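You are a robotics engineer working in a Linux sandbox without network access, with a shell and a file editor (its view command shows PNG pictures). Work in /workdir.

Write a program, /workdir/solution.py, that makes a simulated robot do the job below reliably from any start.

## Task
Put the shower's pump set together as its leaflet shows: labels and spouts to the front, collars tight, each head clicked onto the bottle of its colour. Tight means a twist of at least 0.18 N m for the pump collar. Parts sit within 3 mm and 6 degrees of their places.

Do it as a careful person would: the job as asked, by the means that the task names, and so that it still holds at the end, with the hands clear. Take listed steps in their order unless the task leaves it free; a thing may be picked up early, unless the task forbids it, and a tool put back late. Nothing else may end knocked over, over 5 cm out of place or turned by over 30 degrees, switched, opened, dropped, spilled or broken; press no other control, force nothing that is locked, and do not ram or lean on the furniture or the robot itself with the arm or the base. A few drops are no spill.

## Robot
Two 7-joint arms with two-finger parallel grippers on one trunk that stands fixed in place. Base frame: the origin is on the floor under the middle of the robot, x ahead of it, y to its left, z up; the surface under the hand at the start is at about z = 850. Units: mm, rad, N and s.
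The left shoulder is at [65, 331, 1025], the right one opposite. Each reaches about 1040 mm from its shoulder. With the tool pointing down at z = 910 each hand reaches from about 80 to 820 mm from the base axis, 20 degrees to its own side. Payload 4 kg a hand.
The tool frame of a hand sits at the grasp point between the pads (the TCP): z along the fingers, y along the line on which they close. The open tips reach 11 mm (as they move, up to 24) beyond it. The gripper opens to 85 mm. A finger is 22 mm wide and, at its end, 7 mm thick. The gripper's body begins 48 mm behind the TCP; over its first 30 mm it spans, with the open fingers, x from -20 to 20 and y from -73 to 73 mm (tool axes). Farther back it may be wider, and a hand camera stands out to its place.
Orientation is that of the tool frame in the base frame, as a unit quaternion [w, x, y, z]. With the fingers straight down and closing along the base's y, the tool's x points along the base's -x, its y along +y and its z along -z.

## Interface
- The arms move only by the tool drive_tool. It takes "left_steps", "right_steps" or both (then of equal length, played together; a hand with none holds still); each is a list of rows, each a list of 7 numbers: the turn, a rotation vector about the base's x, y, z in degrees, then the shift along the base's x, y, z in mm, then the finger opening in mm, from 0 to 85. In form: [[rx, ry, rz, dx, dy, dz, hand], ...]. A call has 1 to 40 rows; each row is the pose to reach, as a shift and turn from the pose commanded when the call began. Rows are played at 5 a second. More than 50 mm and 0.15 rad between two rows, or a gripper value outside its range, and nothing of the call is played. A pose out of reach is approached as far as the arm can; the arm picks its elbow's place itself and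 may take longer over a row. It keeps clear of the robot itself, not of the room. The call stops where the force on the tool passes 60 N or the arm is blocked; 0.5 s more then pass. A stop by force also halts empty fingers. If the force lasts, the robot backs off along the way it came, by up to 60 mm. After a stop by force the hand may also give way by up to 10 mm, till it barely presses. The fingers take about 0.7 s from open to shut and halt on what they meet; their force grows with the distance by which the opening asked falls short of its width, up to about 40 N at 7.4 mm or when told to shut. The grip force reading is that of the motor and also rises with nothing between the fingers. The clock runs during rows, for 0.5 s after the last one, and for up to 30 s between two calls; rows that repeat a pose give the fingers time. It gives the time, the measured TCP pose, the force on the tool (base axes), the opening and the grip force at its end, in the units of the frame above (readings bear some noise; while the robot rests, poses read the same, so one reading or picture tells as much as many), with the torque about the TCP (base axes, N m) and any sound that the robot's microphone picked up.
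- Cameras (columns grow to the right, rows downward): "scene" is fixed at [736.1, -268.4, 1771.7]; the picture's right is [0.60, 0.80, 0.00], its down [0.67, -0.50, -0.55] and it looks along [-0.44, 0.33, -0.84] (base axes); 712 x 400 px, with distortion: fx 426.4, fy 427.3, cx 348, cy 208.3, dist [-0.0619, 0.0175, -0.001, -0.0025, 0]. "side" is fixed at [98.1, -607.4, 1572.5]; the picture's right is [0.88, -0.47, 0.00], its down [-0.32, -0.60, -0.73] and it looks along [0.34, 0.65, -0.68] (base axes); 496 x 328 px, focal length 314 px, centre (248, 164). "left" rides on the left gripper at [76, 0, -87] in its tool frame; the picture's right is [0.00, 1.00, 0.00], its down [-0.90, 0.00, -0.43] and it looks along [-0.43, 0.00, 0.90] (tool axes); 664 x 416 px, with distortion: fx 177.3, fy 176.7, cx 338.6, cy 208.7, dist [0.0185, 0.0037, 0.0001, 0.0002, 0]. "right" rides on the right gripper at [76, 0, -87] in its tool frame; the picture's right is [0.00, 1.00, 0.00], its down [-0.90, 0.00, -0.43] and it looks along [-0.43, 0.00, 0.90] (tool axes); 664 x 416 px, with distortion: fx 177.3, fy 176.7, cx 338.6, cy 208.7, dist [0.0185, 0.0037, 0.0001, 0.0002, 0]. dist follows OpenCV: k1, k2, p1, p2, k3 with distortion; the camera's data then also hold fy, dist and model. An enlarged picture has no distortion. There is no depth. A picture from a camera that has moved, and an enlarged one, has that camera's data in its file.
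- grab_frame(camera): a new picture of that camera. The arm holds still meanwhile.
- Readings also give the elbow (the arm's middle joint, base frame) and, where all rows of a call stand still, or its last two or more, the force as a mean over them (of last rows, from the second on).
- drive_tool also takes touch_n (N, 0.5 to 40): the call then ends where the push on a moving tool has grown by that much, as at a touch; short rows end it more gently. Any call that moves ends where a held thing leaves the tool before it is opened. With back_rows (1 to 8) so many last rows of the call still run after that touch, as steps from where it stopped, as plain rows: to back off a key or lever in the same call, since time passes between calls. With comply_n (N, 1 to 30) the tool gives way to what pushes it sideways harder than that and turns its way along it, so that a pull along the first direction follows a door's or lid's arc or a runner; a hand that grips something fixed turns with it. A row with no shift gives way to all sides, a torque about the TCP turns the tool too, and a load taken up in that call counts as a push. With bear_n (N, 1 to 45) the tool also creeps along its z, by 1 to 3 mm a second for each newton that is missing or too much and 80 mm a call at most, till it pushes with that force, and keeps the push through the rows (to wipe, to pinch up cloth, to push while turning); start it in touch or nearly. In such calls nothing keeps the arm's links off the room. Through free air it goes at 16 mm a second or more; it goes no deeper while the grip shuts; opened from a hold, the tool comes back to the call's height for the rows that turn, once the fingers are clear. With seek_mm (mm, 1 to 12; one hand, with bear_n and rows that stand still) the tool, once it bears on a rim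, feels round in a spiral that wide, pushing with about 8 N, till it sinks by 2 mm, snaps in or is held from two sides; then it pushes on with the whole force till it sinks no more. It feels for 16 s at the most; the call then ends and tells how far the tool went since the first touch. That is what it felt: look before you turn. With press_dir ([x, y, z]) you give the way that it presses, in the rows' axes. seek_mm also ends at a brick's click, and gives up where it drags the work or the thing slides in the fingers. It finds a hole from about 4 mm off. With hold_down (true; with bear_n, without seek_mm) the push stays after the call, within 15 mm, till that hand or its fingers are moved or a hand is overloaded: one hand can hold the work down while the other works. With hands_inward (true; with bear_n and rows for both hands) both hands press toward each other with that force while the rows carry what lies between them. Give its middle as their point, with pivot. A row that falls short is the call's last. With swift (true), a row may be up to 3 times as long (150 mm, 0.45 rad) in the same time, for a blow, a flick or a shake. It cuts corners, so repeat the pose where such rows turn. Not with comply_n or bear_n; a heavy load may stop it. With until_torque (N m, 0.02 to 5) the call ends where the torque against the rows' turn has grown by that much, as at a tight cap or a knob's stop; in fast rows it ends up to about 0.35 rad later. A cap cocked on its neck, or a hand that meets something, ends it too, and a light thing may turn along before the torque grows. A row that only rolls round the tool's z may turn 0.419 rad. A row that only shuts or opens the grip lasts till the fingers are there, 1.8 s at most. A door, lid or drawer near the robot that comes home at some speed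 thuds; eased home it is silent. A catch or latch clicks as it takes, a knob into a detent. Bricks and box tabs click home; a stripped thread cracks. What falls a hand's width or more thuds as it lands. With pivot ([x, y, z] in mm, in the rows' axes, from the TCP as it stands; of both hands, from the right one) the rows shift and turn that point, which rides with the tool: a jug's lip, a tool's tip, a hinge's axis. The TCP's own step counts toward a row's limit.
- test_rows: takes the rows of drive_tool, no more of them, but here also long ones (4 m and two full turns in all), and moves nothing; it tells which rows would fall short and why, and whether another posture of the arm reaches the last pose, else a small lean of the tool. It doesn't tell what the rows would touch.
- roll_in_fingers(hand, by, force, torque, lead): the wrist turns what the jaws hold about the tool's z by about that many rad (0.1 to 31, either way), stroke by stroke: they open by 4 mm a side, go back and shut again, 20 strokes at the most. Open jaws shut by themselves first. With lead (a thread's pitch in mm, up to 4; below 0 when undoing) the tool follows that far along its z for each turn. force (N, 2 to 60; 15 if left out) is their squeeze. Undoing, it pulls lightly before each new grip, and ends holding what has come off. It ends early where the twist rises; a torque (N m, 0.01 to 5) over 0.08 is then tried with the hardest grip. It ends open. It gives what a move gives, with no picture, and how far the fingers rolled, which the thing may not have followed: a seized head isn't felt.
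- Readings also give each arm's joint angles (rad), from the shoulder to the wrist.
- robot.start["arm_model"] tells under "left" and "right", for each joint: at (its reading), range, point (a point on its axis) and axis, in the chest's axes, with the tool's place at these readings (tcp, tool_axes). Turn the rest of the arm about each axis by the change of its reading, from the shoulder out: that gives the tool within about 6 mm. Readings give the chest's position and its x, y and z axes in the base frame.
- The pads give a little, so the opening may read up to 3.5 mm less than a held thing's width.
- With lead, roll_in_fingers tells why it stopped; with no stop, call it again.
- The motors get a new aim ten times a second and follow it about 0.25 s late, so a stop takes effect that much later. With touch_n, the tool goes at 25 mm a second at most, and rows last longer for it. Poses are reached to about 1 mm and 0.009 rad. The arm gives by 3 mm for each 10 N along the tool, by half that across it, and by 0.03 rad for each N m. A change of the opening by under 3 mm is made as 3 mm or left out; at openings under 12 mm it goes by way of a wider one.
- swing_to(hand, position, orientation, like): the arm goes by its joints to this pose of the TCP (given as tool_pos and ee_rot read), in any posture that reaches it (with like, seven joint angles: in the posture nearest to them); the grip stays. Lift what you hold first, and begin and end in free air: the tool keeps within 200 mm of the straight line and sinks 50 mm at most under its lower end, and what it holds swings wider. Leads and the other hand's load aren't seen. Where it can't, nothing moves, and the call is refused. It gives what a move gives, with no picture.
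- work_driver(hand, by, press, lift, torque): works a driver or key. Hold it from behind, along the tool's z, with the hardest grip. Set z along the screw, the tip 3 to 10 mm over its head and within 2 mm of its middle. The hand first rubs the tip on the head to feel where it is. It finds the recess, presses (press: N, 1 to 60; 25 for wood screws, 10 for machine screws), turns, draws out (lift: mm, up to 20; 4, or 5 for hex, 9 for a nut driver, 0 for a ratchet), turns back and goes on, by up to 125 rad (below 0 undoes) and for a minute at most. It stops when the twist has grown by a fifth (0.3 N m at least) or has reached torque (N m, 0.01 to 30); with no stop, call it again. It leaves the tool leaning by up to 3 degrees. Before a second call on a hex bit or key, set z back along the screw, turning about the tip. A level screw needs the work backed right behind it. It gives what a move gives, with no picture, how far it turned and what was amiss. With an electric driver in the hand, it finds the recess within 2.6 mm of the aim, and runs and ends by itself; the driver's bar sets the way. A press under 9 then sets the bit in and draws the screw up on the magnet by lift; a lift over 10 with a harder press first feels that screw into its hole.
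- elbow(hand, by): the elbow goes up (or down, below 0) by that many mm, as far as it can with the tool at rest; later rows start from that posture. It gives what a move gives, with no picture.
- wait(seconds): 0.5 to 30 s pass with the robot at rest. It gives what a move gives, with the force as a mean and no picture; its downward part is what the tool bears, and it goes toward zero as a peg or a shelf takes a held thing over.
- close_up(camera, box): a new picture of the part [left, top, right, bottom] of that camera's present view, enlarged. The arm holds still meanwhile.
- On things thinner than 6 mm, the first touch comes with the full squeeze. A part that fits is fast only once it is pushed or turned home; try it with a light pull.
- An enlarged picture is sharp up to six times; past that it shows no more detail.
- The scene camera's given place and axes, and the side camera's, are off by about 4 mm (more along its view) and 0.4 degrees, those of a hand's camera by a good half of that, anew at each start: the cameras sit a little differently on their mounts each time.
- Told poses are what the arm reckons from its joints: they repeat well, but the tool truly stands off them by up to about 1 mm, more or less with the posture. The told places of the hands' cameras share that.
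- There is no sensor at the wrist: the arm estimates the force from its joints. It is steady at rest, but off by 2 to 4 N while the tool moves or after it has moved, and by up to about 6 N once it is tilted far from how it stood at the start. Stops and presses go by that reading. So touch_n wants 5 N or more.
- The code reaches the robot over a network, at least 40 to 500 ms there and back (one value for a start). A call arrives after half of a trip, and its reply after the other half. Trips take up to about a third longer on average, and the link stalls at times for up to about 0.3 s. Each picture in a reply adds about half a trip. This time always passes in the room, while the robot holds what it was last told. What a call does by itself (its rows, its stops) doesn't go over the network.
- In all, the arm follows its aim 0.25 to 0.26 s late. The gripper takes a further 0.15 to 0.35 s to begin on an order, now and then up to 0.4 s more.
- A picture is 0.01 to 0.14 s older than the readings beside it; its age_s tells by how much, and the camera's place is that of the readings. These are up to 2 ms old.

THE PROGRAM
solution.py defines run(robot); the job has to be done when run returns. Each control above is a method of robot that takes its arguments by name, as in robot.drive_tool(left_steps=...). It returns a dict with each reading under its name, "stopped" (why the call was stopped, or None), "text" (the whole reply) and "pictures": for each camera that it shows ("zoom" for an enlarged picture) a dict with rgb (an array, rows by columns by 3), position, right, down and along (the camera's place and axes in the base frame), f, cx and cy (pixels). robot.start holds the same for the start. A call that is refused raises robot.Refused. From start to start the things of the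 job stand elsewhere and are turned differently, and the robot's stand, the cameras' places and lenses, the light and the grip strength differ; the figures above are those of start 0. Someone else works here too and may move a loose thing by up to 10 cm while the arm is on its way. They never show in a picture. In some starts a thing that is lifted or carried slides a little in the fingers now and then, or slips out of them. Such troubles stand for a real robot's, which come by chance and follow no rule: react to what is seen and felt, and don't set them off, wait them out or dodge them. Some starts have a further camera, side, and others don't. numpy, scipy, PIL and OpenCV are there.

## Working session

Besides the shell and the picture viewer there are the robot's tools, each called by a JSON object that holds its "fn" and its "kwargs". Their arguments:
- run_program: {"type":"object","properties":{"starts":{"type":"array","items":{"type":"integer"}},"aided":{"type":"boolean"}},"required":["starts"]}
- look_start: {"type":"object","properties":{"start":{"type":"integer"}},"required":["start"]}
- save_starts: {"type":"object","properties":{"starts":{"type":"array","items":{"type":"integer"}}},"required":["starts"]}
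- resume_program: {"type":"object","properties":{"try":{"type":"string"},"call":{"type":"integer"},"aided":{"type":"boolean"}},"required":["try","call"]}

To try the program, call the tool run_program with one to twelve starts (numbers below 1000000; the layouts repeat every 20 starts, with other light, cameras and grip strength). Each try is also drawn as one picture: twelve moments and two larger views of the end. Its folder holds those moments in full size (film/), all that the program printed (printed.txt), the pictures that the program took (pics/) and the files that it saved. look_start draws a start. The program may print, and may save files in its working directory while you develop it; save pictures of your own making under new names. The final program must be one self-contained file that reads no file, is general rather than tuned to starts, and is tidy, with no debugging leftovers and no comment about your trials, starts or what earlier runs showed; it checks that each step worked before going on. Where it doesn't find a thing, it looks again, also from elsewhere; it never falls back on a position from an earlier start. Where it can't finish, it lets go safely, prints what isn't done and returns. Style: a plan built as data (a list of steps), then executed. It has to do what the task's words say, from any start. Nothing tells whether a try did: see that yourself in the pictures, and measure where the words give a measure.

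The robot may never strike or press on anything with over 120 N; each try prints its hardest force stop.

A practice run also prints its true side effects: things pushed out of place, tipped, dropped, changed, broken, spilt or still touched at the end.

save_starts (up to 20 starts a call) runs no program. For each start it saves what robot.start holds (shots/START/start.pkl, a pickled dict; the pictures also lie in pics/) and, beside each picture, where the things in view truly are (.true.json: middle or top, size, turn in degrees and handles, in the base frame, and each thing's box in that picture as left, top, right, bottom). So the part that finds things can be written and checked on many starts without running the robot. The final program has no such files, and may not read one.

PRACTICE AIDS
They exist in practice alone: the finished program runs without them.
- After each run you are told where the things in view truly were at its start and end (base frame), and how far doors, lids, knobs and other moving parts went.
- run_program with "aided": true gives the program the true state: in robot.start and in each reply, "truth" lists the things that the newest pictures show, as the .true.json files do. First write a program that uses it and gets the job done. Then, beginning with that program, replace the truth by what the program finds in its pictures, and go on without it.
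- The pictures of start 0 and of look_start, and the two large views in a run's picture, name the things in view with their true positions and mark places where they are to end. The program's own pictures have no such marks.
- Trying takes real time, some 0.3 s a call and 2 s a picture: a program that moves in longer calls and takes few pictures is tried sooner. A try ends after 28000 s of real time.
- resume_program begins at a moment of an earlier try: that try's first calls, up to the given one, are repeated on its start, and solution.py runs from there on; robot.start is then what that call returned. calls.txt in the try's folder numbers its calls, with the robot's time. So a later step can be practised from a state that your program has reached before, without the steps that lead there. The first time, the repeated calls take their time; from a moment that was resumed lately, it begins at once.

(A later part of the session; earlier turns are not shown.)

```bash
cd /workdir && cat src/55_hands.py
```

```text
# ---------------------------------------------------------------------------
# Taking parts, passing them from hand to hand, and letting them go.
# ---------------------------------------------------------------------------

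FINGER_ROOM = 10.0
HEADROOM = 25.0
LIFT = 45.0
LEAST_DEPTH = 4.0
CRAMPED = 14.0


@dataclass(frozen=True)
class Grip:
    """A part's width and height where it is held, and how far the tips pass that place.

    The hand may spin about the part's axis, and pitch from its top (0) round to its foot (180).
    """

    width: float
    height: float
    depth: float
    squeeze: float
    spins: tuple = tuple(range(0, 360, 15))
    pitches: tuple = (0, 15, -15, 30, -30)

    @property
    def open(self):
        return self.width + FINGER_ROOM

    def tool(self, spin, pitch, short=0.0):
        """The tool's pose in the part's frame."""
        pinch = shift(z=self.height) @ turn(z=spin) @ FINGERS_DOWN @ turn(y=pitch)
        return pinch @ shift(z=self.depth - short - tip_of(self.width))


NECK_FLATS = tuple(range(0, 360, 36))
TOP_GRIPS = {
    "bottle": Grip(23.8, 108, 7, 4.3, NECK_FLATS),
    "barrel": Grip(24.2, 109.1, 9, 4),
    "spring": Grip(11.8, 17, 7, 3),
    "piston": Grip(8.2, 36, 9, 4),
    "collar": Grip(31.8, 9, 6, 5),
    "head": Grip(22, 10, 7, 6, (-120, -105, -90, -75, -60, 60, 75, 90, 105, 120)),
    "funnel": Grip(40.7, 51, 7, 4),
    "brush": Grip(20.2, 95, 10, 4),
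}
ANY_PITCH = tuple(range(75, 286, 15))
LOW_GRIPS = {
    "bottle": [Grip(51.7, height, 8, 5, (0, 90, 180, 270), ANY_PITCH) for height in (45, 65, 25)],
    "barrel": [Grip(18, height, 6, 4, pitches=ANY_PITCH) for height in (80, 70)],
    "spring": [Grip(11.8, -3.5, 4.5, 3, pitches=(90, 270))],
    "piston": [Grip(12.1, height, 4.5, 4, pitches=ANY_PITCH) for height in (5, 11, -1)],
    "collar": [Grip(31.8, 6, 5, 5, pitches=ANY_PITCH)],
    "head": [Grip(22, 3, 4, 5, pitches=(180,)), Grip(22, -5, 8, 5, pitches=(90, 270))],
    "funnel": [Grip(8.4, 12, 5, 4, pitches=ANY_PITCH)],
    "brush": [Grip(11.8, height, 5, 4, pitches=ANY_PITCH) for height in (45, 28)],
}


@dataclass
class Load:
    """A part in a hand, with its pose in the tool frame and the pose from which it was taken."""

    arm: Arm
    part: Thing
    grip: Grip
    hold: np.ndarray
    origin: np.ndarray
    setbacks: int = 0

    @property
    def pose(self):
        return self.arm.pose @ self.hold

    @property
    def by_top(self):
        return self.grip == TOP_GRIPS[self.part.kind]

    def is_held(self):
        return abs(self.arm.opening - self.grip.width) < 2.0 and self.arm.read("finger_force") > 6

    def bring(self, pose, height):
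        """Carries the part to that pose, on a way that keeps its foot at the height."""
        foot = self.hold[:3, 3]
        self.arm.travel(self.arm.eased(pose @ inv(self.hold), foot), height, foot=foot)

    def note_turn(self, view):
        """Sets the hold right if the hand's own camera shows that the part has turned about its axis."""
        shape, pinch = self.part.shape, UP * self.grip.height
        swings = [view.tool @ nudged(self.hold, (0, 0, 0, 0, pitch, 0), pinch) for pitch in around(15, 1.5)]
        trials = [swing @ turn(z=yaw) for swing in swings for yaw in around(20, 2)]
        seen = best_trial([Outline(view, shape, trials[0])], trials, np.zeros((1, 3)), 1.0)
        seen, share = align([view], shape, seen, 3, (2, 2, 0.5, 1, 1, 2))
        yaw = heading((inv(trials[0]) @ seen)[:, 0])
        print("turned", round(yaw, 1), round(share, 2))  # DEV
        if share > 0.6 and abs(yaw) > 0.7:
            swing = min(swings, key=lambda swing: angle_between(swing[:3, 2], seen[:3, 2]))
            self.hold = inv(view.tool) @ swing @ turn(z=yaw)

    def lead_in(self, start):
        """From just over its pocket, dips a corner of the bottle in and lets two walls guide it upright."""

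        def pose(corner, aside, drop, tilt):
            x, y = corner
            lean = shift(aside * x, aside * y, -drop) @ turn(-tilt * y, tilt * x)
            return start @ self.hold @ lean @ inv(self.hold)

        corner = max(itertools.product((1, -1), (1, -1)), key=lambda corner: self.arm.reaches(pose(corner, 0, 0, 5)))
        stations = [(0, 0, 0), (-2.5, -4, 5), (-2.5, 1, 5), (2.5, 1, 5), (2.5, 7, 0), (0, 10, 0)]
        way = np.vstack([np.linspace(a, b, 6)[1:] for a, b in zip(stations, stations[1:])])
        self.arm.play([pose(corner, *station) for station in way], touch_n=10)


class Hands:
    """Chooses grasps, and keeps track of the one part that is held."""

    def __init__(self, scout):
        self.scout, self.bench = scout, scout.bench
        self.load = None

    def cost(self, arm, part, grip, tool):
        """How ill a pose suits the hand: out of reach, short of room, leaning or facing back."""
        if not (arm.reaches(tool) and arm.reaches(shift(z=LIFT) @ tool)):
            return np.inf
        opened, shut = (carry(tool, gripper_shape(opening).skin) for opening in (grip.open, grip.width))
        points = np.vstack([opened, shut[shut[:, 2] < tool[2, 3]], *(opened[k::5] + UP * 15 * k for k in range(1, 5))])
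        room = self.bench.gaps(points, part).min()
        azimuth, tilt = azimuth_and_tilt(tool)
        return 6 - room + 20 * np.clip(0.8 - room, 0, 1.5) + norm(tilt) / 20 + abs(azimuth) / 100

    def placing(self, arm, part, grasp, goal):
        """The cost of the best turn of a part about its axis at the goal, and that turn."""
        ahead = -azimuth_and_tilt(goal @ grasp)[0]
        spins = ahead + np.arange(0, 360, 20) if part.round else [0]
        return min((self.cost(arm, part, TOP_GRIPS[part.kind], goal @ turn(z=spin) @ grasp), spin) for spin in spins)

    def top_grasp(self, arm, part, goal, taking):
        """The cost and the grasp from the top that suits best, both for taking and at the goal."""
        grip, least, best = TOP_GRIPS[part.kind], np.inf, None
        for short, pitch in itertools.product(np.arange(0, grip.depth, 2), grip.pitches):
            placing = None
            for spin in grip.spins if 2.5 * short + 3 < least else ():
                grasp = grip.tool(spin, pitch, short)
                cost = 2.5 * short + taking(grasp)
                if cost < least and (placing is None or not part.round):
                    placing, _ = self.placing(arm, part, grasp, goal)
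                if cost < least and cost + placing < least:
                    least, best = cost + placing, grasp
        return least, best

    def grasps(self, arm, part, goal):
        """Ways to take the part as it lies, each as a cost, a grip and the tool's pose in the part's frame."""
        if lean_of(part.pose) < MOST_LEAN:
            grip = TOP_GRIPS[part.kind]
            cost, grasp = self.top_grasp(arm, part, goal, lambda grasp: self.cost(arm, part, grip, part.pose @ grasp))
            yield cost, grip, grasp
            return
        level = 0 if part.kind == "bottle" else heading(part.pose[2])
        for rank, grip in enumerate(LOW_GRIPS[part.kind]):
            shorts = np.arange(0, grip.depth - LEAST_DEPTH + 0.1, 2)
            for spin, pitch, short in itertools.product(grip.spins, grip.pitches, shorts):
                grasp = grip.tool(level + spin, pitch, short)
                if lean_of(part.pose @ grasp) < 180 - MOST_LEAN:
                    continue
                if part.shape.gap(inv(grasp), gripper_shape(grip.width + 2).skin, 2).min() < 0.3:
                    continue
                for aside in (0, -3, 3):
                    cost = self.cost(arm, part, grip, part.pose @ grasp @ shift(y=aside))
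                    yield cost + rank + short + abs(aside) / 2, grip, grasp @ shift(y=aside)

    def sweeps(self, arm, part):
        """Starts and ends of strokes by which the shut fingers push the part toward free room, the best first."""
        gaps, skin, tips = self.bench.gaps, carry(part.pose, part.shape.skin), gripper_shape(0).skin
        ground, strokes = np.array([*part.middle[:2], skin[:, 2].min()]), []
        patch = ground + hoops(*((3, radius) for radius in span(5, part.shape.reach + 15, 4)))
        heights = np.arange(1.5, 0.75 * np.ptp(skin[:, 2]), 4.3)[:5]
        for angle, length in itertools.product(range(0, 360, 15), (15, 30, 50, 80)):
            way, side = turn(z=angle)[:3, :2].T
            steps = span(0, length + 5, 5)[:, None, None] * way
            if gaps(np.vstack(skin + UP + steps[1:-1]), part).min() < -0.5:
                continue
            cost = 100 * np.mean(gaps(patch + length * way, part) < 2) + length * (1.5 - way[0]) / 20
            behind = ground + way * (((skin - ground) @ way).min() - 14) + UP * tip_of(0)
            for height, aside, twist in itertools.product(heights, around(12, 4), (0, 90)):
                if twist or abs(aside) < 10:
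                    start = tool_pose(behind + height * UP + aside * side, wrap(2 * (angle + twist)) / 2)
                    strokes.append((cost + height / 2 + abs(aside) + twist / 20, start, steps))
        for _, start, steps in sorted(strokes, key=lambda stroke: stroke[0]):
            end, hand = shift(*steps[-1, 0]) @ start, carry(start, tips)
            paths = (hand[hand[:, 2] < start[2, 3]], np.vstack(hand + steps))
            if all(gaps(path, part).min() > 1 for path in paths) and arm.reaches(start) and arm.reaches(end):
                yield start, end

    def make_room(self, arm, part):
        """Pushes a part that the fingers cannot get round to a better place, if there is a way."""
        start, end = next(self.sweeps(arm, part), (None, None))
        if start is None:
            return
        print("sweep", fmt(start @ FINGERS_DOWN), (end - start)[:2, 3], now())  # DEV
        part.lose(part.pose)
        part.fumbles = 0
        self.scout.take_turn(arm)
        arm.travel(shift(z=40) @ start, self.bench.top() + 2 * HEADROOM, 0)
        arm.approach(start)
        arm.feel(end, 8)
        arm.step(LIFT * UP)
        raise Trouble(f"the {part.name} had to be pushed clear first")

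    def shut_on(self, arm, part, grip, pose):
        arm.set_grip(grip.width - grip.squeeze - 3 * (part.fumbles > 2))
        load = Load(arm, part, grip, inv(arm.pose) @ pose, pose)
        load.hold[1, 3] -= carry(load.hold, UP * grip.height)[1]
        if not load.is_held():
            arm.set_grip(max(grip.open, min(85.0, arm.opening + FINGER_ROOM)))
            raise Trouble(f"the fingers did not get hold of the {part.name}")
        return load

    def take(self, part, goal):
        """Looks at the part once more from close by, and lifts it."""
        scout, bench = self.scout, self.bench
        near = scout.nearest_arm(part.middle)
        for arm in (near, scout.other(near)):
            cost, grip, grasp = min(self.grasps(arm, part, goal), key=lambda way: way[0], default=[np.inf] * 3)
            if cost < np.inf:
                break
        if lean_of(part.pose) >= MOST_LEAN and cost + 5 * part.fumbles > CRAMPED:
            self.make_room(near, part)
        try:
            if cost == np.inf:
                bench.misses.append(part.middle)
                raise Trouble(f"the {part.name} is out of reach")
            print("grasp", arm.side, round(cost, 1), grip.height, fmt(grasp @ FINGERS_DOWN))  # DEV
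            way = part.pose[:3, 2] if grip == TOP_GRIPS[part.kind] else -(part.pose @ grasp)[:3, 2]
            scout.take_turn(arm)
            hover = shift(*(40 * way)) @ part.pose @ grasp
            arm.travel(arm.eased(shift(z=LIFT) @ hover), bench.top() + 2 * HEADROOM, grip.open)
            arm.approach(hover)
            view = arm.look(part.middle, 2 * part.shape.reach + 50)
            lean = 1.0 if part.kind in ("barrel", "brush") else 0.2
            pose, share = align([view], part.shape, part.pose, 3, (1, 1, 0.1, lean, lean, 2), bench.bodies(part))
            print("PICK", part.name, fmt(pose), "moved", (pose - part.pose)[:3, 3], round(share, 2))  # DEV
            dbg(f"pick {part.name}", [(view, part.shape, pose)])  # DEV
            if share < 0.65:
                bench.misses.append(part.middle)
            if share < 0.45:
                raise Trouble(f"the {part.name} is no longer where it was")
            part.fumbles += 1
            arm.approach(pose @ grasp)
            self.load = self.shut_on(arm, part, grip, pose)
        finally:
            part.lose(part.pose)
        if lean_of(pose) < 10 and pose[2, 3] < bench.table + 10:
            part.home = pose
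        elif part.home is None:
            part.home = shift(*part.last_seen[:2], bench.floor(part.last_seen))
        arm.step(LIFT * way)
        part.fumbles = 0

    def meeting(self, taker, grasp):
        """The part's pose in the air at which both hands reach it most easily."""
        load, options = self.load, []
        for x, lean, spin in itertools.product((430, 370), range(0, 91, 15), range(0, 360, 15)):
            pose = shift(x, 0, self.bench.table + 330) @ turn(x=-taker.sign * lean) @ turn(z=spin)
            pose = pose @ shift(z=-load.grip.height)
            tools = {load.arm: pose @ inv(load.hold), taker: pose @ grasp}
            if all(arm.reaches(tool) and arm.reaches(tool @ shift(z=-100)) for arm, tool in tools.items()):
                strain = [angle_between(tool[:3, 2], np.array([0, -arm.sign, -1])) for arm, tool in tools.items()]
                strain += [arm.wrist_turn(tool) / 5 for arm, tool in tools.items()]
                options.append((norm(strain), pose))
        return min(options, key=lambda option: option[0], default=(np.inf, None))

    def pass_over(self, goal):
        """Lets the other hand take a part by its top, which was out of reach as it lay."""
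        load = self.load
        part, giver, taker = load.part, load.arm, self.scout.other(load.arm)
        grip, holding = TOP_GRIPS[part.kind], gripper_shape(load.grip.width)
        fingers = np.vstack([gripper_shape(opening).skin for opening in (grip.open, grip.width)])

        def taking(grasp):
            room = holding.gap(inv(load.hold), carry(grasp, fingers), 6).min()
            return np.inf if room < 1.5 else 3 * (6 - room) + self.meeting(taker, grasp)[0] / 20

        cost, grasp = self.top_grasp(taker, part, goal, taking)
        if cost == np.inf:
            raise Trouble(f"the {part.name} cannot be passed to the other hand")
        _, pose = self.meeting(taker, grasp)
        print("pass", round(cost, 1), fmt(grasp @ FINGERS_DOWN), fmt(pose), now())  # DEV
        for arm in (giver, taker):
            arm.climb(pose[2, 3])
        taker.move(pose @ grasp @ shift(z=-100), grip=grip.open)
        giver.move(pose @ inv(load.hold) @ shift(z=-100))
        giver.move(pose @ inv(load.hold), 20)
        try:
            dbg("pass", [(arm.look(carry(load.pose, part.shape.middle), 160), part.shape, load.pose) for arm in (giver, taker)])  # DEV
            taker.approach(load.pose @ grasp)
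            self.load = self.shut_on(taker, part, grip, load.pose)
            giver.set_grip(load.grip.open)
        finally:
            empty = self.scout.other(self.load.arm)
            empty.step(-100 * empty.aim[:3, 2])
        taker.step(-60 * taker.aim[:3, 2], 20)
        self.scout.stand_by(giver)

    def let_go(self):
        load, self.load = self.load, None
        load.part.lose(load.pose)
        load.arm.set_grip(load.grip.open)
        load.arm.step(LIFT * UP, 8)

    def put_back(self):
        """Sets the part in the hand down where it first stood or, if it is held low, where it lay."""
        if not self.load:
            return
        load, pose = self.load, self.load.origin
        self.scout.take_turn(load.arm)
        if load.by_top:
            turns = [load.part.home @ turn(z=spin) for spin in range(0, 360, 30 if load.part.round else 90)]
            pose = min(turns, key=lambda pose: self.cost(load.arm, load.part, load.grip, pose @ inv(load.hold)))
        load.bring(shift(z=LIFT) @ pose, self.bench.top() + HEADROOM)
        load.arm.feel(pose @ inv(load.hold), 6)
        self.let_go()

    def withdraw(self):
        """After trouble: notes whether the load is gone, and lifts both hands clear.

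        A part that is held low, or has given trouble before, is put back to be taken anew.
        """
        load = self.load
        if load:
            load.setbacks += 1
            load.arm.set_grip(load.arm.grip)
            if load.is_held():
                load.arm.climb(self.bench.top() + HEADROOM, load.hold[:3, 3])
            else:
                load.part.lose(load.pose)
                self.load = None
        for arm in self.scout.arms.values():
            arm.climb(self.bench.top() + 2 * HEADROOM)
        if self.load and (load.setbacks > 1 or not load.by_top):
            self.put_back()
```

```bash
cd /workdir && cat src/35_things.py src/50_survey.py
```

```text
# ---------------------------------------------------------------------------
# The things on the bench, and what is known of them.
# ---------------------------------------------------------------------------

SEARCH_RANGE = (200, 280)
LEDGES = (3, 16, 42, 116)


class Trouble(Exception):
    """Something did not work out; the step is looked at anew and tried again."""


@dataclass(eq=False)
class Thing:
    """A thing, the marks (tint, weight, points) that it is known by, and its pose while that is known."""

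    name: str
    shape: Shape
    marks: list
    yaws: range = range(1)
    pose: np.ndarray = None
    home: np.ndarray = None
    last_seen: np.ndarray = None
    fumbles: int = 0

    def lose(self, pose):
        self.pose, self.last_seen = None, carry(pose, self.shape.middle)

    @property
    def kind(self):
        return self.name.split()[-1]

    @property
    def tints(self):
        return {tint for tint, weight, _ in self.marks if weight > 0}

    @property
    def round(self):
        return len(self.yaws) == 1

    @property
    def middle(self):
        return carry(self.pose, self.shape.middle)

    @property
    def height(self):
        return 2 * self.shape.middle[2]


def hoops(*heights_and_radii, x=0.0, y=0.0):
    return np.vstack([ring(z, r, x, y, 8.0)[:, :3] for z, r in heights_and_radii])


def border(x, y, z, half_x, half_y):
    return rectangle(x, y, z, half_x, half_y, 16.0)[:, :3]


def plain(tint, inside, outside, contrast=0.6):
    return [(tint, 1.0, inside), (tint, -contrast, outside)]


def new_caddy():
    plate = np.vstack([border(0, 0, 16, 113, 53), grid(span(-100, 100, 20), (-48, -18), [16])])
    floors = np.vstack([border(x, y, 16, 8, 8) for x, y in POCKETS.values()])
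    rims = [border(x, y, 42, 30, 30) for x, y in POCKETS.values()]
    rims += [hoops((42, 8), x=x, y=y) for x, y in (FUNNEL_SOCKET, BRUSH_SOCKET)]
    weighted = [(0.6, plate), (0.4, floors), (-0.6, np.vstack(rims)), (-0.5, border(0, 0, 8, 132, 72))]
    return Thing("caddy", CADDY, [("black", *mark) for mark in weighted], range(0, 360, 5))


def new_tray(shape):
    inside = np.vstack([border(0, 0, 5, 117, 122), border(0, 0, 5, 70, 70)])
    return Thing("tray", shape, plain("grey", inside, border(0, 0, 0, 133, 138), 1.0), range(-21, 22, 3))


def new_leaflet():
    inside = grid([0], span(-200, 200, 20), (8, 16))
    outside = np.vstack([grid([0], span(-200, 200, 50), [-12]), grid([0], (-224, 224), (6, 12, 18, 24))])
    marks = plain("paper", carry(LEAFLET_LEAN, inside), carry(LEAFLET_LEAN, outside), 1.0)
    return Thing("leaflet", LEAFLET, marks, range(-21, 22, 3))


def new_bottle(colour):
    marks = plain(colour, grid((-22, 22), (-22, 22), (8, 80, 96)), grid((-31, 0, 31), (-31, 0, 31), [96]))
    return Thing(f"{colour} bottle", BOTTLE, marks, range(0, 90, 6))


def new_barrel():
    marks = plain("white", hoops((110, 9.5), (108, 10), (80, 7)), hoops((110, 17)))
    return Thing("barrel", BARREL, marks + [("purple", -1.0, hoops((40, 2), (54, 2)))])


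def new_spring():
    return Thing("spring", SPRING, plain("wire", hoops((3, 5), (12, 5), (21, 5)), hoops((3, 11), (21, 11))))


def new_piston():
    inside, outside = hoops((4, 4.5), (16, 2), (28, 2), (42, 2.5)), hoops((4, 10), (42, 8))
    return Thing("piston", PISTON, plain("red", inside, outside))


def new_collar():
    inside = hoops((2, 14), (14, 14), (18, 9), (20, 2))
    return Thing("collar", COLLAR, plain("black", inside, hoops((14, 21), (14, 25))))


def new_head(colour):
    tint = "amber" if colour == "orange" else colour
    body = plain(tint, hoops((16, 8), (16, 4)), hoops((16, 15), (16, 19)))
    spout = plain(tint, grid([0], span(-30, -14, 2), [12]), grid((-7, 7), span(-30, -18, 4), [12]))
    marks = [(tint, weight / 2, points) for _, weight, points in body + spout]
    return Thing(f"{colour} head", HEAD, marks, range(0, 360, 5))


def new_funnel():
    return Thing("funnel", FUNNEL, plain("yellow", hoops((54, 19), (48, 17), (36, 9)), hoops((54, 26))))


def new_brush():
    bristles = plain("white", hoops((104, 8), (88, 8), (72, 8)), hoops((104, 15)))
    return Thing("brush", BRUSH, bristles + [("purple", 0.5, hoops((40, 3), (54, 3)))])


class Bench:
    """The table's height and all things that have been found on it."""

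    def __init__(self):
        self.table = NOMINAL_TABLE
        self.caddy, self.leaflet = new_caddy(), new_leaflet()
        self.trays = {"left": new_tray(TALL_PARTS_TRAY), "right": new_tray(SMALL_PARTS_TRAY)}
        tall = [*map(new_bottle, POCKETS), new_brush(), new_funnel(), *(new_barrel() for _ in POCKETS)]
        small = [*map(new_head, POCKETS), *(new() for new in (new_collar, new_piston, new_spring) for _ in POCKETS)]
        self.kits = {"right": small, "left": tall}
        self.parts = tall + small
        self.misses = []

    def known(self, *but):
        things = [self.caddy, self.leaflet, *self.trays.values(), *self.parts]
        return [thing for thing in things if thing.pose is not None and thing not in but]

    def bodies(self, *but):
        return [(thing.shape, thing.pose) for thing in self.known(*but)]

    def floor(self, point):
        """The height of the table, the tray or the caddy under the point."""
        for base, height in [(self.caddy, CADDY_FLOOR), *((tray, TRAY_FLOOR) for tray in self.trays.values())]:
            if base.pose is not None and all(abs(carry(inv(base.pose), point)[:2]) < base.shape.half[:2]):
                return self.table + height
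        return self.table

    def top(self):
        """The height of the tallest part, or of one that may stand somewhere unseen."""
        tops = [carry(part.pose, part.shape.skin)[:, 2].max() for part in self.known() if part in self.parts]
        return max([self.table + 120, *tops])

    def find_fixture(self, thing, views, low, high, riders=()):
        """Finds the caddy, a tray or the leaflet within a rectangle; riders are pairs of a part and its pose on it."""
        rests = [shift(z=self.table) @ turn(z=yaw) for yaw in thing.yaws]
        marks, fits = list(thing.marks), []
        for part, place in riders[: len(POCKETS)]:
            marks += [(tint, weight / 2, carry(place, points)) for tint, weight, points in part.marks]
        for _, pose in tint_peaks(views, marks, rests, low, high, 4.0, 8):
            others = [(part.shape, pose @ place) for part, place in riders]
            fits.append(align(views, thing.shape, pose, 15, (3, 3, 0, 0, 0, 2), others, (8, 5, 3)))
            if fits[-1][1] > 0.6:
                break
        pose, share = max(fits, key=lambda found: found[1])
        print("fixture", thing.name, fmt(pose), round(share, 2), len(fits))  # DEV
        if share < 0.3:
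            raise Trouble(f"the {thing.name} was not found")
        thing.pose = pose

    def standing(self, thing, views, centre, count):
        """Pairs of a support and a pose at which the views show such a thing standing, the clearest first."""
        rests = [shift(z=self.table + 3) @ turn(z=yaw) for yaw in thing.yaws]
        spread, found = (1, 1, 0.1, 0.3, 0.3, 0 if thing.round else 5), []
        low, high = centre[:2] - SEARCH_RANGE, centre[:2] + SEARCH_RANGE
        for score, pose in tint_peaks(views, thing.marks, rests, low, high, 2.0, count):
            if score > 0.25:
                pose[2, 3] = self.floor(pose[:3, 3])
                pose, share = align(views, thing.shape, pose, 4, spread)
                found.append((score * share, share, pose))
        return [sighting[1:] for sighting in sorted(found, key=lambda sighting: -sighting[0])]

    def evidence(self, thing, view, centre):
        """For each pixel, whether it speaks for the thing (1), against it (-1) or shows something else (0)."""
        tinted = np.max([view.tint(tint) for tint in thing.tints], 0)
        size = int(4 * np.median(thing.shape.half) * view.scale(centre))
        weights = (2 * tinted - 1) * (cv2.morphologyEx(tinted, cv2.MORPH_OPEN, np.ones((size, size))) < 0.5)
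        parts = [(part.shape, part.pose) for part in self.known(thing) if part in self.parts]
        for shape, pose in parts:
            covered = view.silhouette(shape, pose) > 0
            weights[covered] = weights[covered].clip(0) * (tinted[covered].sum() < 0.15 * covered.sum())
        return weights * (1 - view.silhouette(view.hand, view.tool))

    def fallen(self, thing, views, evidence, centre):
        """Pairs of a support and a pose at which the views show such a thing, whichever way up and on whatever."""
        shape, others, firsts, further = thing.shape, self.bodies(thing), [], []
        low, high = centre[:2] - SEARCH_RANGE, centre[:2] + SEARCH_RANGE
        for lean in (0, 90, 180) if thing.round else (0, 90, 180, 270):
            rest = shift(z=-carry(turn(y=lean), shape.skin)[:, 2].min()) @ turn(y=lean)
            yaws = range(0, 360, 360 if thing.round and lean != 90 else 12)
            rests = [shift(z=self.table + ledge) @ turn(z=yaw) @ rest for ledge in LEDGES for yaw in yaws]
            marks = plain("own", *shape.footprint(rest), 0.4)
            marks = [(tint, weight, carry(inv(rest), points)) for tint, weight, points in marks]
            peaks = tint_peaks(views, marks, rests, low, high, 3.0, 3, {"own": evidence})
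            firsts, further = firsts + peaks[:1], further + peaks[1:]
        level, free = (2, 2, 0, 0, 0, 4), (2, 2, 2, 4, 4, 4)
        for _, rough in firsts + sorted(further, key=lambda peak: -peak[0])[:3]:
            filled = fill_silhouettes(views, evidence, shape, rough)
            flipped = fill_silhouettes(views, evidence, shape, upended(shape, filled))
            flat = shift(z=self.floor(rough[:3, 3]) - carry(rough, shape.skin)[:, 2].min()) @ rough
            starts = [(flat, level), (upended(shape, flat), level), (rough, free)]
            for start, spread in [*starts, (filled, free), (flipped, free)]:
                pose, share = align(views, shape, start, 3 + shape.reach / 10, spread, others, (8, 6, 4, 3))
                skin = carry(pose, shape.skin)
                height = skin[:, 2].min() - self.floor(skin[skin[:, 2].argmin()])
                if abs(height) < 3:
                    yield share, shift(z=-height) @ pose
                elif height > 0 and abs(self.gaps(skin, thing).min()) < 5:
                    yield share, pose

    def is_free(self, thing, pose):
        middle = carry(pose, [thing.shape.middle])
        return all(other.shape.gap(other.pose, middle, 5)[0] > 3 for other in self.known(thing) if other in self.parts)

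    def find_parts(self, things, views, centre):
        """Looks for things that are alike and stand upright."""
        missing = list(things)
        for share, pose in self.standing(things[0], views, centre, len(things) + 3):
            if missing and share > 0.42 and self.is_free(missing[0], pose):
                missing[0].pose = missing[0].home = pose
                missing.pop(0)

    def find_stray(self, thing, views, centre):
        """Looks for a thing that may lie any way; a place where it was missed before counts for less."""
        evidence, most = [self.evidence(thing, view, centre) for view in views], 0.7
        for share, pose in [*self.standing(thing, views, centre, 6), *self.fallen(thing, views, evidence, centre)]:
            merit = share + 0.5 * np.divide(*coverage(views, evidence, thing.shape, pose))
            merit -= 0.15 * sum(norm(carry(pose, thing.shape.middle) - place) < 5 for place in self.misses)
            if share > 0.4 and merit > 0.6 and self.is_free(thing, pose): print("stray?", thing.name, fmt(pose), round(share, 2), round(merit, 2), self.is_free(thing, pose))  # DEV
            if share > 0.4 and merit > most and self.is_free(thing, pose):
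                thing.pose, most = pose, merit + 0.03
        if thing.kind == "spring" and thing.pose is not None and lean_of(thing.pose) > 90:
            thing.pose = upended(thing.shape, thing.pose)

    def find_label(self, bottle, views):
        """Turns the bottle's pose so that its front is the side that shows the label, if one does."""
        label, scores = grid(span(-18, 18, 4), [-26.2], span(35, 67, 4)), np.zeros(4)
        poses = [bottle.pose @ turn(z=90 * side) for side in range(4)]
        for view in views:
            white = view.tint("white")
            for side, pose in enumerate(poses):
                points = carry(pose, label)
                shown = view.frames(view.project(points)) & (unit(points - view.eye) @ pose[:3, 1] > 0.12)
                for shape, place in [(view.hand, view.tool), *self.bodies(bottle)]:
                    shown[shown] = ~shape.hides(place, points[shown], view.eye, 1.5)
                share = sample(white, view.project(points[shown])).sum() / max(shown.sum(), 0.6 * len(label))
                scores[side] = max(scores[side], share)
        bottle.pose = poses[scores.argmax()]
        print("label", bottle.name, scores)  # DEV
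        return scores.max() > max(0.5, np.sort(scores)[-2] + 0.3)

    def gaps(self, points, *but, limit=6.0):
        """How near each point comes to the table or to any known thing, up to a limit."""
        low, high = points.min(0) - limit, points.max(0) + limit
        near = [t for t in self.known(*but) if norm(t.middle - np.clip(t.middle, low, high)) < t.shape.reach]
        over_table = np.minimum(points[:, 2] - self.table, limit)
        return np.min([over_table, *(thing.shape.gap(thing.pose, points, limit) for thing in near)], 0)

# ---------------------------------------------------------------------------
# Looking over the bench.
# ---------------------------------------------------------------------------

HIGH = NOMINAL_TABLE + 300
MOST_LEAN = 40.0


def retry(what, attempts):
    """Makes one attempt after the other until one works."""
    for attempt in attempts:
        try:
            return attempt()
        except Trouble as trouble:
            print(f"Could not yet {what}: {trouble}.")
    raise Trouble(f"Could not {what}")


class Scout:
    """Moves the hand cameras about to find things."""

    def __init__(self, arms, bench):
        self.arms, self.bench = arms, bench

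    def other(self, arm):
        return self.arms["right" if arm.side == "left" else "left"]

    def stand_by(self, arm):
        """Takes the arm to its own side, from where its camera watches the caddy."""
        x, y = self.bench.caddy.pose[:2, 3]
        post = tool_pose((x - 50, y + arm.sign * 320, self.bench.table + 230), 0, (-arm.sign * 40, 0, 0))
        if norm(arm.aim - post) > 20:
            arm.travel(arm.eased(post), self.bench.table + 230)

    def take_turn(self, arm):
        self.stand_by(self.other(arm))

    def overview(self, x):
        for arm in self.arms.values():
            arm.climb(HIGH)
        for arm in sorted(self.arms.values(), key=lambda arm: arm.sign * arm.aim[1, 3]):
            arm.move(tool_pose((x, arm.sign * 220, HIGH + 50), 0), grip=85)
        views = []
        for arm in self.arms.values():
            views += [arm.look((x + 20, arm.sign * y, NOMINAL_TABLE), 760) for y in (60, 380)]
            balance(arm.camera, views[-2:], grid(span(x - 140, x + 100, 10), span(-550, 550, 10), [NOMINAL_TABLE]))
        return views

    def calibrate(self, arm):
        """Looks at the caddy and the fingers from three sides; gives the table's height."""
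        caddy = self.bench.caddy
        natural = heading(caddy.middle - arm.shoulder)
        views, finger_views = [], []
        for azimuth, height in ((-110, 210), (110, 210), (0, 280)):
            goal = tool_pose((*caddy.middle[:2], NOMINAL_TABLE + height), natural + azimuth)
            arm.travel(arm.eased(goal), NOMINAL_TABLE + 210, grip=40)
            views.append(arm.look(caddy.middle, 420))
            finger_views.append(arm.look(carry(arm.pose, (0, 0, 16)), 88))
        pose, share, finger_share = calibrate(arm.camera, finger_views, views, CADDY, caddy.pose)
        print("calibrated", arm.side, pose[:3, 3], share, finger_share, arm.camera.mount[:3, 3])  # DEV
        if min(share, finger_share) < 0.7:
            raise Trouble(f"the {arm.side} camera could not be measured against the caddy")
        caddy.pose = pose
        return pose[2, 3]

    def find_fixtures(self, x):
        bench, views = self.bench, self.overview(x)
        bench.find_fixture(bench.caddy, views, (220, -350), (700, 350))
        heights, views_ahead = [], []
        for arm in self.arms.values():
            self.take_turn(arm)
            heights.append(self.calibrate(arm))
            ahead = bench.caddy.middle + (250, 0, 0)
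            self.view_from(arm, bench.caddy.middle + (90, arm.sign * 100, 400), ahead)
            views_ahead.append(arm.look(ahead, 1500))
        bench.table = bench.caddy.pose[2, 3] = np.mean(heights)
        for arm, height in zip(self.arms.values(), heights):
            arm.camera.mount = shift(z=height - bench.table) @ arm.camera.mount
        x, y = bench.caddy.pose[:2, 3]
        bench.find_fixture(bench.trays["left"], views, (220, y + 100), (700, y + 600))
        bench.find_fixture(bench.trays["right"], views, (220, y - 600), (700, y - 100))
        back = max(tray.pose[0, 3] for tray in bench.trays.values()) + 135
        bench.find_fixture(bench.leaflet, views_ahead, (back, y - 400), (back + 250, y + 400))
        dbg("leaflet", [(view, LEAFLET, bench.leaflet.pose) for view in views_ahead])  # DEV

    def view_from(self, arm, eye, point):
        """Takes the camera to the eye's place, or as near as it gets, and has it face the point."""
        home = np.array([arm.shoulder[0] + 400, arm.shoulder[1], eye[2]])
        for place in np.linspace(eye, home, 20):
            lean = np.clip(np.degrees(np.arctan2(point[0] - place[0], place[2] - point[2])) + 4, -12, 25)
            pose = tool_pose((0, 0, 0), 0, (0, -lean, 0))
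            pose = shift(*(place - (pose @ arm.camera.mount)[:3, 3])) @ pose
            if arm.reaches(pose):
                break
        arm.travel(pose, self.bench.table + 220, grip=85)

    def scan(self, arm, centre, tall):
        """Pictures of the table round the centre, from three places."""
        self.take_turn(arm)
        height, width = (380, 480) if tall else (310, 340)
        centre, views = np.array([*centre[:2], self.bench.table]), []
        for x, y in ((0.3, -0.33), (-0.08, 0), (0.3, 0.33))[:: arm.sign]:
            self.view_from(arm, centre + (x * width, y * width, height), centre)
            views += [arm.look(centre + (dx, 0.6 * y * width, 20), width) for dx in (-80, 90)]
        return views

    def survey(self):
        """Finds the caddy, the trays and the leaflet, and then the parts on and round the trays."""
        bench = self.bench
        retry("look over the bench", [functools.partial(self.find_fixtures, x) for x in (400, 470, 340, 420)])
        for side, parts in bench.kits.items():
            centre = bench.trays[side].middle
            views = self.scan(self.arms[side], centre, side == "left")
            for name in dict.fromkeys(part.name for part in parts):
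                bench.find_parts([part for part in parts if part.name == name], views, centre)
            for part in parts:
                self.find_front(self.arms[side], part, views)

    def nearest_arm(self, point):
        return self.arms["left" if point[1] > self.bench.caddy.pose[1, 3] else "right"]

    def search(self, part):
        """Looks for a part where it was last seen, then all over the bench."""
        bench = self.bench
        tall = part in bench.kits["left"]
        own, far = (bench.trays[side].middle for side in ("left", "right")[:: 1 if tall else -1])
        places = [own + (-70, 0, 0), bench.caddy.middle, own + (0, np.sign(own[1] - far[1]) * 150, 0), far]
        for centre in places if part.last_seen is None else [part.last_seen, *places]:
            arm = self.nearest_arm(centre)
            views = self.scan(arm, centre, tall)
            checkpoint(arm.robot, self, part, centre, name="se")  # DEV
            bench.find_stray(part, views, centre)
            self.find_front(arm, part, views)
            if part.pose is not None:
                print("FOUND", part.name, fmt(part.pose))  # DEV
                return
        raise Trouble(f"the {part.name} was not found")

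    def find_front(self, arm, part, views):
        """Finds a standing bottle's label, looking at its sides if need be; without one it is not found."""
        if part.kind != "bottle" or part.pose is None or lean_of(part.pose) > MOST_LEAN:
            return
        if self.bench.find_label(part, views):
            return
        centre = part.pose[:3, 3]
        sides = [(part.pose @ turn(z=angle))[:3, 0] for angle in range(0, 360, 90)]
        for outward in sorted(sides, key=lambda side: side[0]):
            self.view_from(arm, centre + 150 * outward + 330 * UP, centre)
            if self.bench.find_label(part, [arm.look(part.middle, 200)]):
                return
        part.lose(part.pose)

    def follow_caddy(self, parts):
        """Finds the caddy anew, and with it the parts that sit in it."""
        caddy, centre = self.bench.caddy, self.bench.caddy.middle
        riders = [(part, inv(caddy.pose) @ part.pose) for part in parts]
        views = self.scan(self.nearest_arm(centre), centre, True)
        self.bench.find_fixture(caddy, views, centre[:2] - 130, centre[:2] + 130, riders)
        for part, place in riders:
            part.pose = caddy.pose @ place
```

```bash
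cd /workdir && cat src/60_fitter.py src/70_plan.py
```

```text
# ---------------------------------------------------------------------------
# Fitting the parts, and checking the work.
# ---------------------------------------------------------------------------

THREAD_LEAD = 3.0
TIGHTENING_TORQUE = 0.3
AIMS = ((0, 0), (0, 0), (0.8, 0), (-0.8, 0), (0, 0.8), (0, -0.8))


class BaseMissing(Trouble):
    """What a part goes into does not show where it was."""


class Fitter:
    """Carries out the steps of the plan, and checks each of them."""

    def __init__(self, scout):
        self.scout, self.bench, self.hands = scout, scout.bench, Hands(scout)
        self.chosen, self.seated, self.stiff = {}, [], set()

    def part_of(self, joint):
        if joint not in self.chosen:
            free = [part for part in self.bench.parts if part.name == joint.part and part not in self.chosen.values()]
            self.chosen[joint] = min(free, key=lambda part: part.pose is None)
        return self.chosen[joint]

    def base_of(self, joint):
        return self.chosen[joint.base] if joint.base else self.bench.caddy

    def goal(self, joint, height=0.0):
        """The part's pose at a height over its seat: upright, facing front, in line with the mouth."""
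        base = self.base_of(joint)
        x, y, _ = carry(base.pose, (*joint.seat[:2], base.height))
        return shift(x, y, self.bench.table + joint.level + height) @ turn(z=heading(self.bench.caddy.pose[:, 0]))

    def offset(self, joint):
        """How the part lies off its seat, as last seen."""
        return inv(self.goal(joint)) @ self.part_of(joint).pose

    def working_arm(self, point):
        return min(self.scout.arms.values(), key=lambda arm: norm(arm.aim[:3, 3] - point))

    def both_views(self, point, width):
        """Close-ups by the working hand and by the watching one."""
        arm = self.working_arm(point)
        own, watch = arm.look(point, width), self.scout.other(arm).look(point, width)
        watch.tool = shift(*-watch.camera.skew) @ watch.tool
        return own, watch

    def measure(self, joint):
        """Fits the held part and its base to the pictures of both hands."""
        load, base, bench = self.hands.load, self.base_of(joint), self.bench
        part, pinch = load.part, UP * load.grip.height
        top, low = carry(load.pose, UP * part.height), self.goal(joint)[:3, 3]
        low[2] = base.pose[2, 3] + base.height - 10
        own, watch = self.both_views((top + low) / 2, top[2] - low[2] + 2 * part.shape.half[1] + 40)
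        tool, hand = own.tool, [(own.hand, own.tool)]

        def outlines(thing, pose, others):
            return [Outline(own, thing.shape, pose, others), Outline(watch, thing.shape, pose, others + hand)]

        checkpoint(load.arm.robot, self, joint, name="me")  # DEV
        if part.kind == "bottle":
            load.note_turn(own)
        held, place = tool @ load.hold, base.pose
        of_part = outlines(part, held, bench.bodies())
        of_base = outlines(base, place, [*bench.bodies(base), (part.shape, held)])
        swings = [tool @ nudged(load.hold, (0, 0, 0, 0, pitch, 0), pinch) for pitch in around(15, 1)]
        slid = best_trial(of_part, swings, grid(around(7, 0.7), [0], around(7, 0.7)) @ tool[:3, :3].T, 0.6)
        print("slide?", round(support(of_part, held), 2), round(support(of_part, slid), 2))  # DEV
        if support(of_part, slid) > support(of_part, held) + 0.15:
            held = slid
        place = best_trial(of_base, [place], grid(around(4, 0.5), around(4, 0.5), [0]), 0.6)
        skews = grid(around(3.7, 0.4), around(3.7, 0.4), [0]) @ watch.pose[:3, :3].T - watch.camera.skew
        votes = [each.agreement(pose, skews, 0.5) for each, pose in ((of_part[1], held), (of_base[1], place))]
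        skew = skews[np.argmax(sum(votes) - norm(skews, axis=1))]

        def poses(change):
            return tool @ nudged(inv(tool) @ held, change[:6], pinch), nudged(place, change[6:12], UP * base.height)

        def seen_at(change):
            eyes = inv(own.pose), inv(watch.pose) @ shift(*(skew + change[12:]))
            return [eye @ pose for pose in poses(change) for eye in eyes]

        in_hand = np.array([2, 0.5, 2, 0.5, 3, 2 * (part.kind == "head")]) * (0.15 if part.kind == "spring" else 1)
        change = fit(of_part + of_base, seen_at, (*in_hand, 1.5, 1.5, 0.5, 0.3, 0.3, 0 if base.round else 1, 1, 1, 1))
        shares = [support([each], each.view.pose @ seen) for each, seen in zip(of_part + of_base, seen_at(change))]
        held, place = poses(change)
        d = inv(tool) @ held  # DEV
        print("MEAS", part.name, "hold", carry(d, pinch) - carry(load.hold, pinch), turn_vector(d @ inv(load.hold)), "base", (place - base.pose)[:3, 3], "off", watch.camera.skew + skew + change[12:], np.array(shares))  # DEV
        dbg2(f"meas {part.name}", zip(of_part + of_base, seen_at(change)))  # DEV
        if not load.is_held() or max(shares[:2]) < 0.4:
            raise Trouble(f"the {part.name} does not show in the hand")
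        load.hold = inv(tool) @ held
        if max(shares[2:]) < 0.5:
            raise BaseMissing(f"the {base.name} does not show where it was")
        base.pose = shift(z=(base.pose - place)[2, 3]) @ place
        if min(shares[2:]) > 0.6:
            watch.camera.skew = watch.camera.skew + skew + change[12:]

    def inspect(self, joint, height=0.0):
        """Finds the part near that height over its seat, in the pictures of both hands."""
        part, pose = self.part_of(joint), self.goal(joint, height)
        views = self.both_views(carry(pose, UP * (part.height - 15)), max(100, 5 * part.shape.half[1]))
        others = [*self.bench.bodies(part), (views[0].hand, views[0].tool)]
        outlines, aside = outlines_of(views, part.shape, pose, others), around(4, 0.5)
        pose = best_trial(outlines, [pose], grid(aside, aside, span(-6, 14, 0.5)), 0.6)
        if not part.round:
            pose = best_trial(outlines, [pose @ turn(z=yaw) for yaw in around(30, 1)], np.zeros((1, 3)), 0.6)
        pose, share = align(views, part.shape, pose, 1, (1, 1, 1, 1, 1, 0 if part.round else 2), others)
        print("INSP", part.name, fmt(inv(self.goal(joint, height)) @ pose), round(share, 2))  # DEV
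        dbg(f"insp {part.name}", [(view, part.shape, pose, others) for view in views])  # DEV
        if share < 0.45:
            raise Trouble(f"the {part.name} does not show in its place")
        part.pose = pose

    def inspect_bore(self, joint):
        """Looks down the barrel: its far wall only brightens upward, unless a spring's coils stand before it."""
        mouth = self.goal(joint, joint.mouth)[:3, 3]
        arm = self.working_arm(mouth)
        off = ((arm.aim @ arm.camera.mount)[:3, 3] - mouth)[:2]
        arm.move(arm.eased(shift(*(22 * unit(off) - off)) @ arm.aim))
        view = arm.look(mouth, 60)
        sides = [shift(*mouth) @ turn(z=heading(mouth - view.eye) + angle) for angle in around(40, 5)]
        wall = np.array([carry(side, grid([6.5], [0], span(-36, -4, 0.5))) for side in sides])
        light = np.median(sample(view.rgb.mean(2), view.project(wall)), 0) + 10
        print("BORE", round((light / np.maximum.accumulate(light)).min(), 2))  # DEV
        if (light / np.maximum.accumulate(light)).min() > 0.85:
            raise Trouble("the spring does not show in its barrel")
        self.part_of(joint).pose = self.goal(joint)

    def look_in_seat(self, joint):
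        if joint.part == "spring":
            self.inspect_bore(joint)
        else:
            self.inspect(joint, joint.rest)

    def is_in(self, joint):
        """Whether the part, as last seen, stands upright and has entered its base."""
        part = self.part_of(joint)
        if part.pose is None:
            return False
        off = self.offset(joint)
        upright = lean_of(off) < 5 and (part.round or abs(heading(off[:, 0])) < 45)
        return upright and norm(off[:2, 3]) < 5 and off[2, 3] < joint.entry

    def lower(self, joint):
        """Brings the held part over its seat and lowers it.

        A part that lands on the rim is lifted, measured anew and then aimed a little aside. One
        that has entered is never lifted, since it might take its base along, but pushed on.
        """
        load = self.hands.load
        arm, part = load.arm, load.part
        _, spin = self.hands.placing(arm, part, inv(load.hold), self.goal(joint, joint.release))

        def pose(height):
            return self.goal(joint, height) @ turn(z=spin)

        high = self.bench.top() + HEADROOM
        over = high - pose(0)[2, 3]
        load.bring(pose(over), high)
        self.measure(joint)
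        if norm((pose(over) - load.pose)[:3, 3]) > 3:
            load.bring(pose(over), high)
        for aside in AIMS:
            arm.approach(pose(joint.mouth + 5) @ inv(load.hold))
            self.measure(joint)
            start = shift(*aside) @ pose(joint.mouth + 2) @ inv(load.hold)
            start = arm.home_in(start, load.hold[:3, 3]) @ start
            end = shift(z=joint.release - joint.mouth - 2) @ start
            if part.kind == "bottle":
                load.lead_in(start)
            for _ in range(2):
                arm.feel(end, 6)
                short = (arm.pose - end)[2, 3]
                print("DOWN", part.name, (load.pose - self.goal(joint, joint.release))[:3, 3])  # DEV
                if short < 1.5:
                    return
            if not load.is_held():
                raise Trouble(f"the {part.name} slipped out of the fingers")
            if joint.release + short < joint.entry:
                if part.kind != "collar":
                    arm.feel(shift(z=-10) @ end, 20)
                    print("PUSH", part.name, (load.pose - self.goal(joint, joint.release))[:3, 3])  # DEV
                    arm.play([arm.pose])
                    self.stiff.add(joint)
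                return
        raise Trouble(f"the {part.name} did not go in")

    def fetch(self, joint):
        """Gets the part into a hand that holds it by its top.

        A bottle that lay is first stood up again, so that its label can be looked for.
        """
        part, hands, goal = self.part_of(joint), self.hands, self.goal(joint, joint.release)
        if not hands.load:
            hands.take(part, goal)
        if not hands.load.by_top:
            hands.pass_over(goal)
            if part.kind == "bottle":
                hands.put_back()
                raise Trouble(f"the {part.name} had to be stood up")

    def locate(self, joint):
        """Looks for a lost part; one that was lost over its seat may have ended in it."""
        part = self.part_of(joint)
        if part.last_seen is not None and norm(part.last_seen[:2] - self.goal(joint)[:2, 3]) < 25:
            with contextlib.suppress(Trouble):
                self.look_in_seat(joint)
        if part.pose is None:
            self.scout.search(part)

    def insert(self, joint):
        """Puts the part into its base, or onto it."""
        part = self.part_of(joint)
        if part.pose is None and not self.hands.load:
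            self.locate(joint)
        if not self.is_in(joint):
            self.fetch(joint)
            for arm in self.scout.arms.values():
                arm.heard = ""
            try:
                self.lower(joint)
            except BaseMissing:
                self.hands.put_back()
                self.scout.follow_caddy(self.seated)
                raise
            self.hands.let_go()
            self.look_in_seat(joint)
        if not self.is_in(joint):
            raise Trouble(f"the {part.name} has not gone in straight")
        self.seated.append(part)

    def stand_over(self, point, opening, azimuths=(0,)):
        """Brings a hand upright with its tips round the point."""
        place = point + UP * tip_of(opening)
        near = self.working_arm(place)
        for arm in (near, self.scout.other(near), near):
            pose = min((tool_pose(place, azimuth) for azimuth in azimuths), key=lambda pose: abs(arm.wrist_turn(pose)))
            if arm.reaches(shift(z=20) @ pose):
                break
        self.scout.take_turn(arm)
        arm.travel(pose, self.bench.top() + 2 * HEADROOM, opening)
        return arm

    def has_snapped(self):
        return any("snap" in arm.heard for arm in self.scout.arms.values())

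    def press(self, joint):
        """Presses a part home with the shut finger tips, and looks at it."""
        arm = self.stand_over(self.goal(joint, joint.mouth + self.part_of(joint).height)[:3, 3], 0)
        arm.feel(shift(z=-joint.mouth - 40) @ arm.aim, 40)
        if not self.has_snapped():
            arm.bear_down()
        arm.step(30 * UP, 5)
        arm.climb(self.bench.top() + 2 * HEADROOM)
        arm.set_grip(42)
        self.inspect(joint)

    def settle(self, joint):
        """Makes sure that the part is down; one that went in stiffly or stands proud is pressed."""
        if joint in self.stiff or abs(self.offset(joint)[2, 3]) > 1.8:
            self.press(joint)
        if abs(self.offset(joint)[2, 3]) > 2.5:
            raise Trouble(f"the {joint.part} is not down in its place")

    def tighten(self, joint):
        """Screws the collar down until it turns no further under a twist well over the one asked for."""
        collar = self.part_of(joint)
        arm, tight = self.stand_over(carry(collar.pose, UP * collar.height) + UP * (0.5 - collar.height), 48), False
        for by in (24.0, 3.0, 3.0, 3.0):
            reply = arm.call("roll_in_fingers", hand=arm.side, by=by, lead=THREAD_LEAD, torque=TIGHTENING_TORQUE)
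            tight = "torque asked" in str(reply["stopped"]) and reply["fingers rolled"] < 0.2
            if tight:
                break
        arm.aim, arm.grip = arm.pose, min(85.0, arm.opening)
        arm.climb(arm.aim[2, 3] + LIFT)
        self.inspect(joint)
        if not tight or self.offset(joint)[2, 3] > 1.8:
            raise Trouble("the collar is not tight yet")

    def straighten(self, joint):
        """Turns the spout to the front if it is off, while the head is still loose on its stem."""
        head, grip, yaw = self.part_of(joint), TOP_GRIPS["head"], heading(self.offset(joint)[:, 0])
        if abs(yaw) > 2.5:
            spout = heading(head.pose[:, 1])
            arm = self.stand_over(carry(head.pose, UP * (grip.height - grip.depth)), grip.open, (spout, spout + 180))
            arm.set_grip(grip.width - grip.squeeze)
            arm.play(arm.way_to(arm.aim @ turn(z=yaw), 5))
            arm.set_grip(grip.open)
            arm.step(LIFT * UP, 8)
            self.inspect(joint)
        if abs(heading(self.offset(joint)[:, 0])) > 4:
            raise Trouble(f"the spout of the {head.name} does not point to the front")

    def click(self, joint):
        """Presses the head until it is heard to snap on."""
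        self.press(joint)
        off = self.offset(joint)
        if not self.has_snapped() or abs(off[2, 3]) > 2.5:
            raise Trouble(f"the {joint.part} has not clicked on")
        if abs(heading(off[:, 0])) > 6:
            raise Trouble(f"the {joint.part} has turned away from the front")


# ---------------------------------------------------------------------------
# The plan.
# ---------------------------------------------------------------------------


@dataclass(frozen=True, eq=False)
class Joint:
    """Where a part sits on the part of another joint, or in the caddy.

    The seat is where its foot ends. The others are heights over the seat: where it first meets its
    base, where it has surely entered, where it is let go, and where it rests until it is made fast.
    """

    part: str
    base: "Joint"
    seat: tuple
    mouth: float
    entry: float
    release: float
    rest: float = 0.0

    @property
    def level(self):
        return self.seat[2] + (self.base.level if self.base else 0.0)

    @property
    def root(self):
        return self.base.root if self.base else self

    def __str__(self):
        return f"the {self.part} of the {self.root.part}" if self.base else f"the {self.part}"


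@dataclass(frozen=True)
class Step:
    action: str
    joint: Joint

    def __str__(self):
        return f"{self.action} {self.joint}"


def make_plan():
    """The leaflet's steps, in its order."""
    bottles = [Joint(f"{colour} bottle", None, (*pocket, 18), 24, 14, 0.5) for colour, pocket in POCKETS.items()]
    barrels = [Joint("barrel", bottle, (0, 0, 6), 46, 32, 9.5) for bottle in bottles]
    springs = [Joint("spring", barrel, (0, 0, 72), 38, 33, 29) for barrel in barrels]
    pistons = [Joint("piston", barrel, (0, 0, 94), 16, 13.5, 0.5) for barrel in barrels]
    collars = [Joint("collar", barrel, (0, 0, 96), 42, 12, 8.3, 8) for barrel in barrels]
    heads = [Joint(f"{colour} head", collar, (0, 0, 33), 9, 7, 1.2, 1.2) for colour, collar in zip(POCKETS, collars)]
    brush = Joint("brush", None, (*BRUSH_SOCKET, 18), 26, 16, 0.7)
    funnel = Joint("funnel", None, (*FUNNEL_SOCKET, 18), 22, 12, 0.7)
    stages = [
        (bottles + barrels, ("insert", "settle")),
        (springs, ("insert",)),
        (pistons, ("insert", "settle")),
        (collars, ("insert", "tighten")),
        (heads, ("insert", "straighten", "click")),
        ([brush, funnel], ("insert", "settle")),
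    ]
    return [Step(action, joint) for joints, actions in stages for joint in joints for action in actions]


def carry_out(fitter, step):
    print("STEP", step, now())  # DEV
    try:
        getattr(fitter, step.action)(step.joint)
    except Trouble:
        fitter.hands.withdraw()
        raise


def run(robot):
    readings = dict(robot.start)
    scout = Scout({side: Arm(robot, side, readings) for side in ("left", "right")}, Bench())
    fitter, plan = Fitter(scout), make_plan()
    try:
        scout, fitter, plan = restore(robot, scout, fitter, plan) or (scout.survey(), (scout, fitter, plan))[1]  # DEV: scout.survey()
        while plan:
            checkpoint(robot, scout, fitter, plan)  # DEV
            devretry(fitter, plan, plan[0], [functools.partial(carry_out, fitter, plan[0])] * 7)  # DEV: retry(plan[0], [functools.partial(carry_out, fitter, plan[0])] * 12)
            plan.pop(0)
    except Trouble as trouble:
        print(f"{trouble}. Not done: {'; '.join(map(str, plan))}.")
    try:
        fitter.hands.put_back()
        for arm in scout.arms.values():
            scout.stand_by(arm)
    except Trouble as trouble:
        print(f"The hands could not be taken clear: {trouble}")
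```

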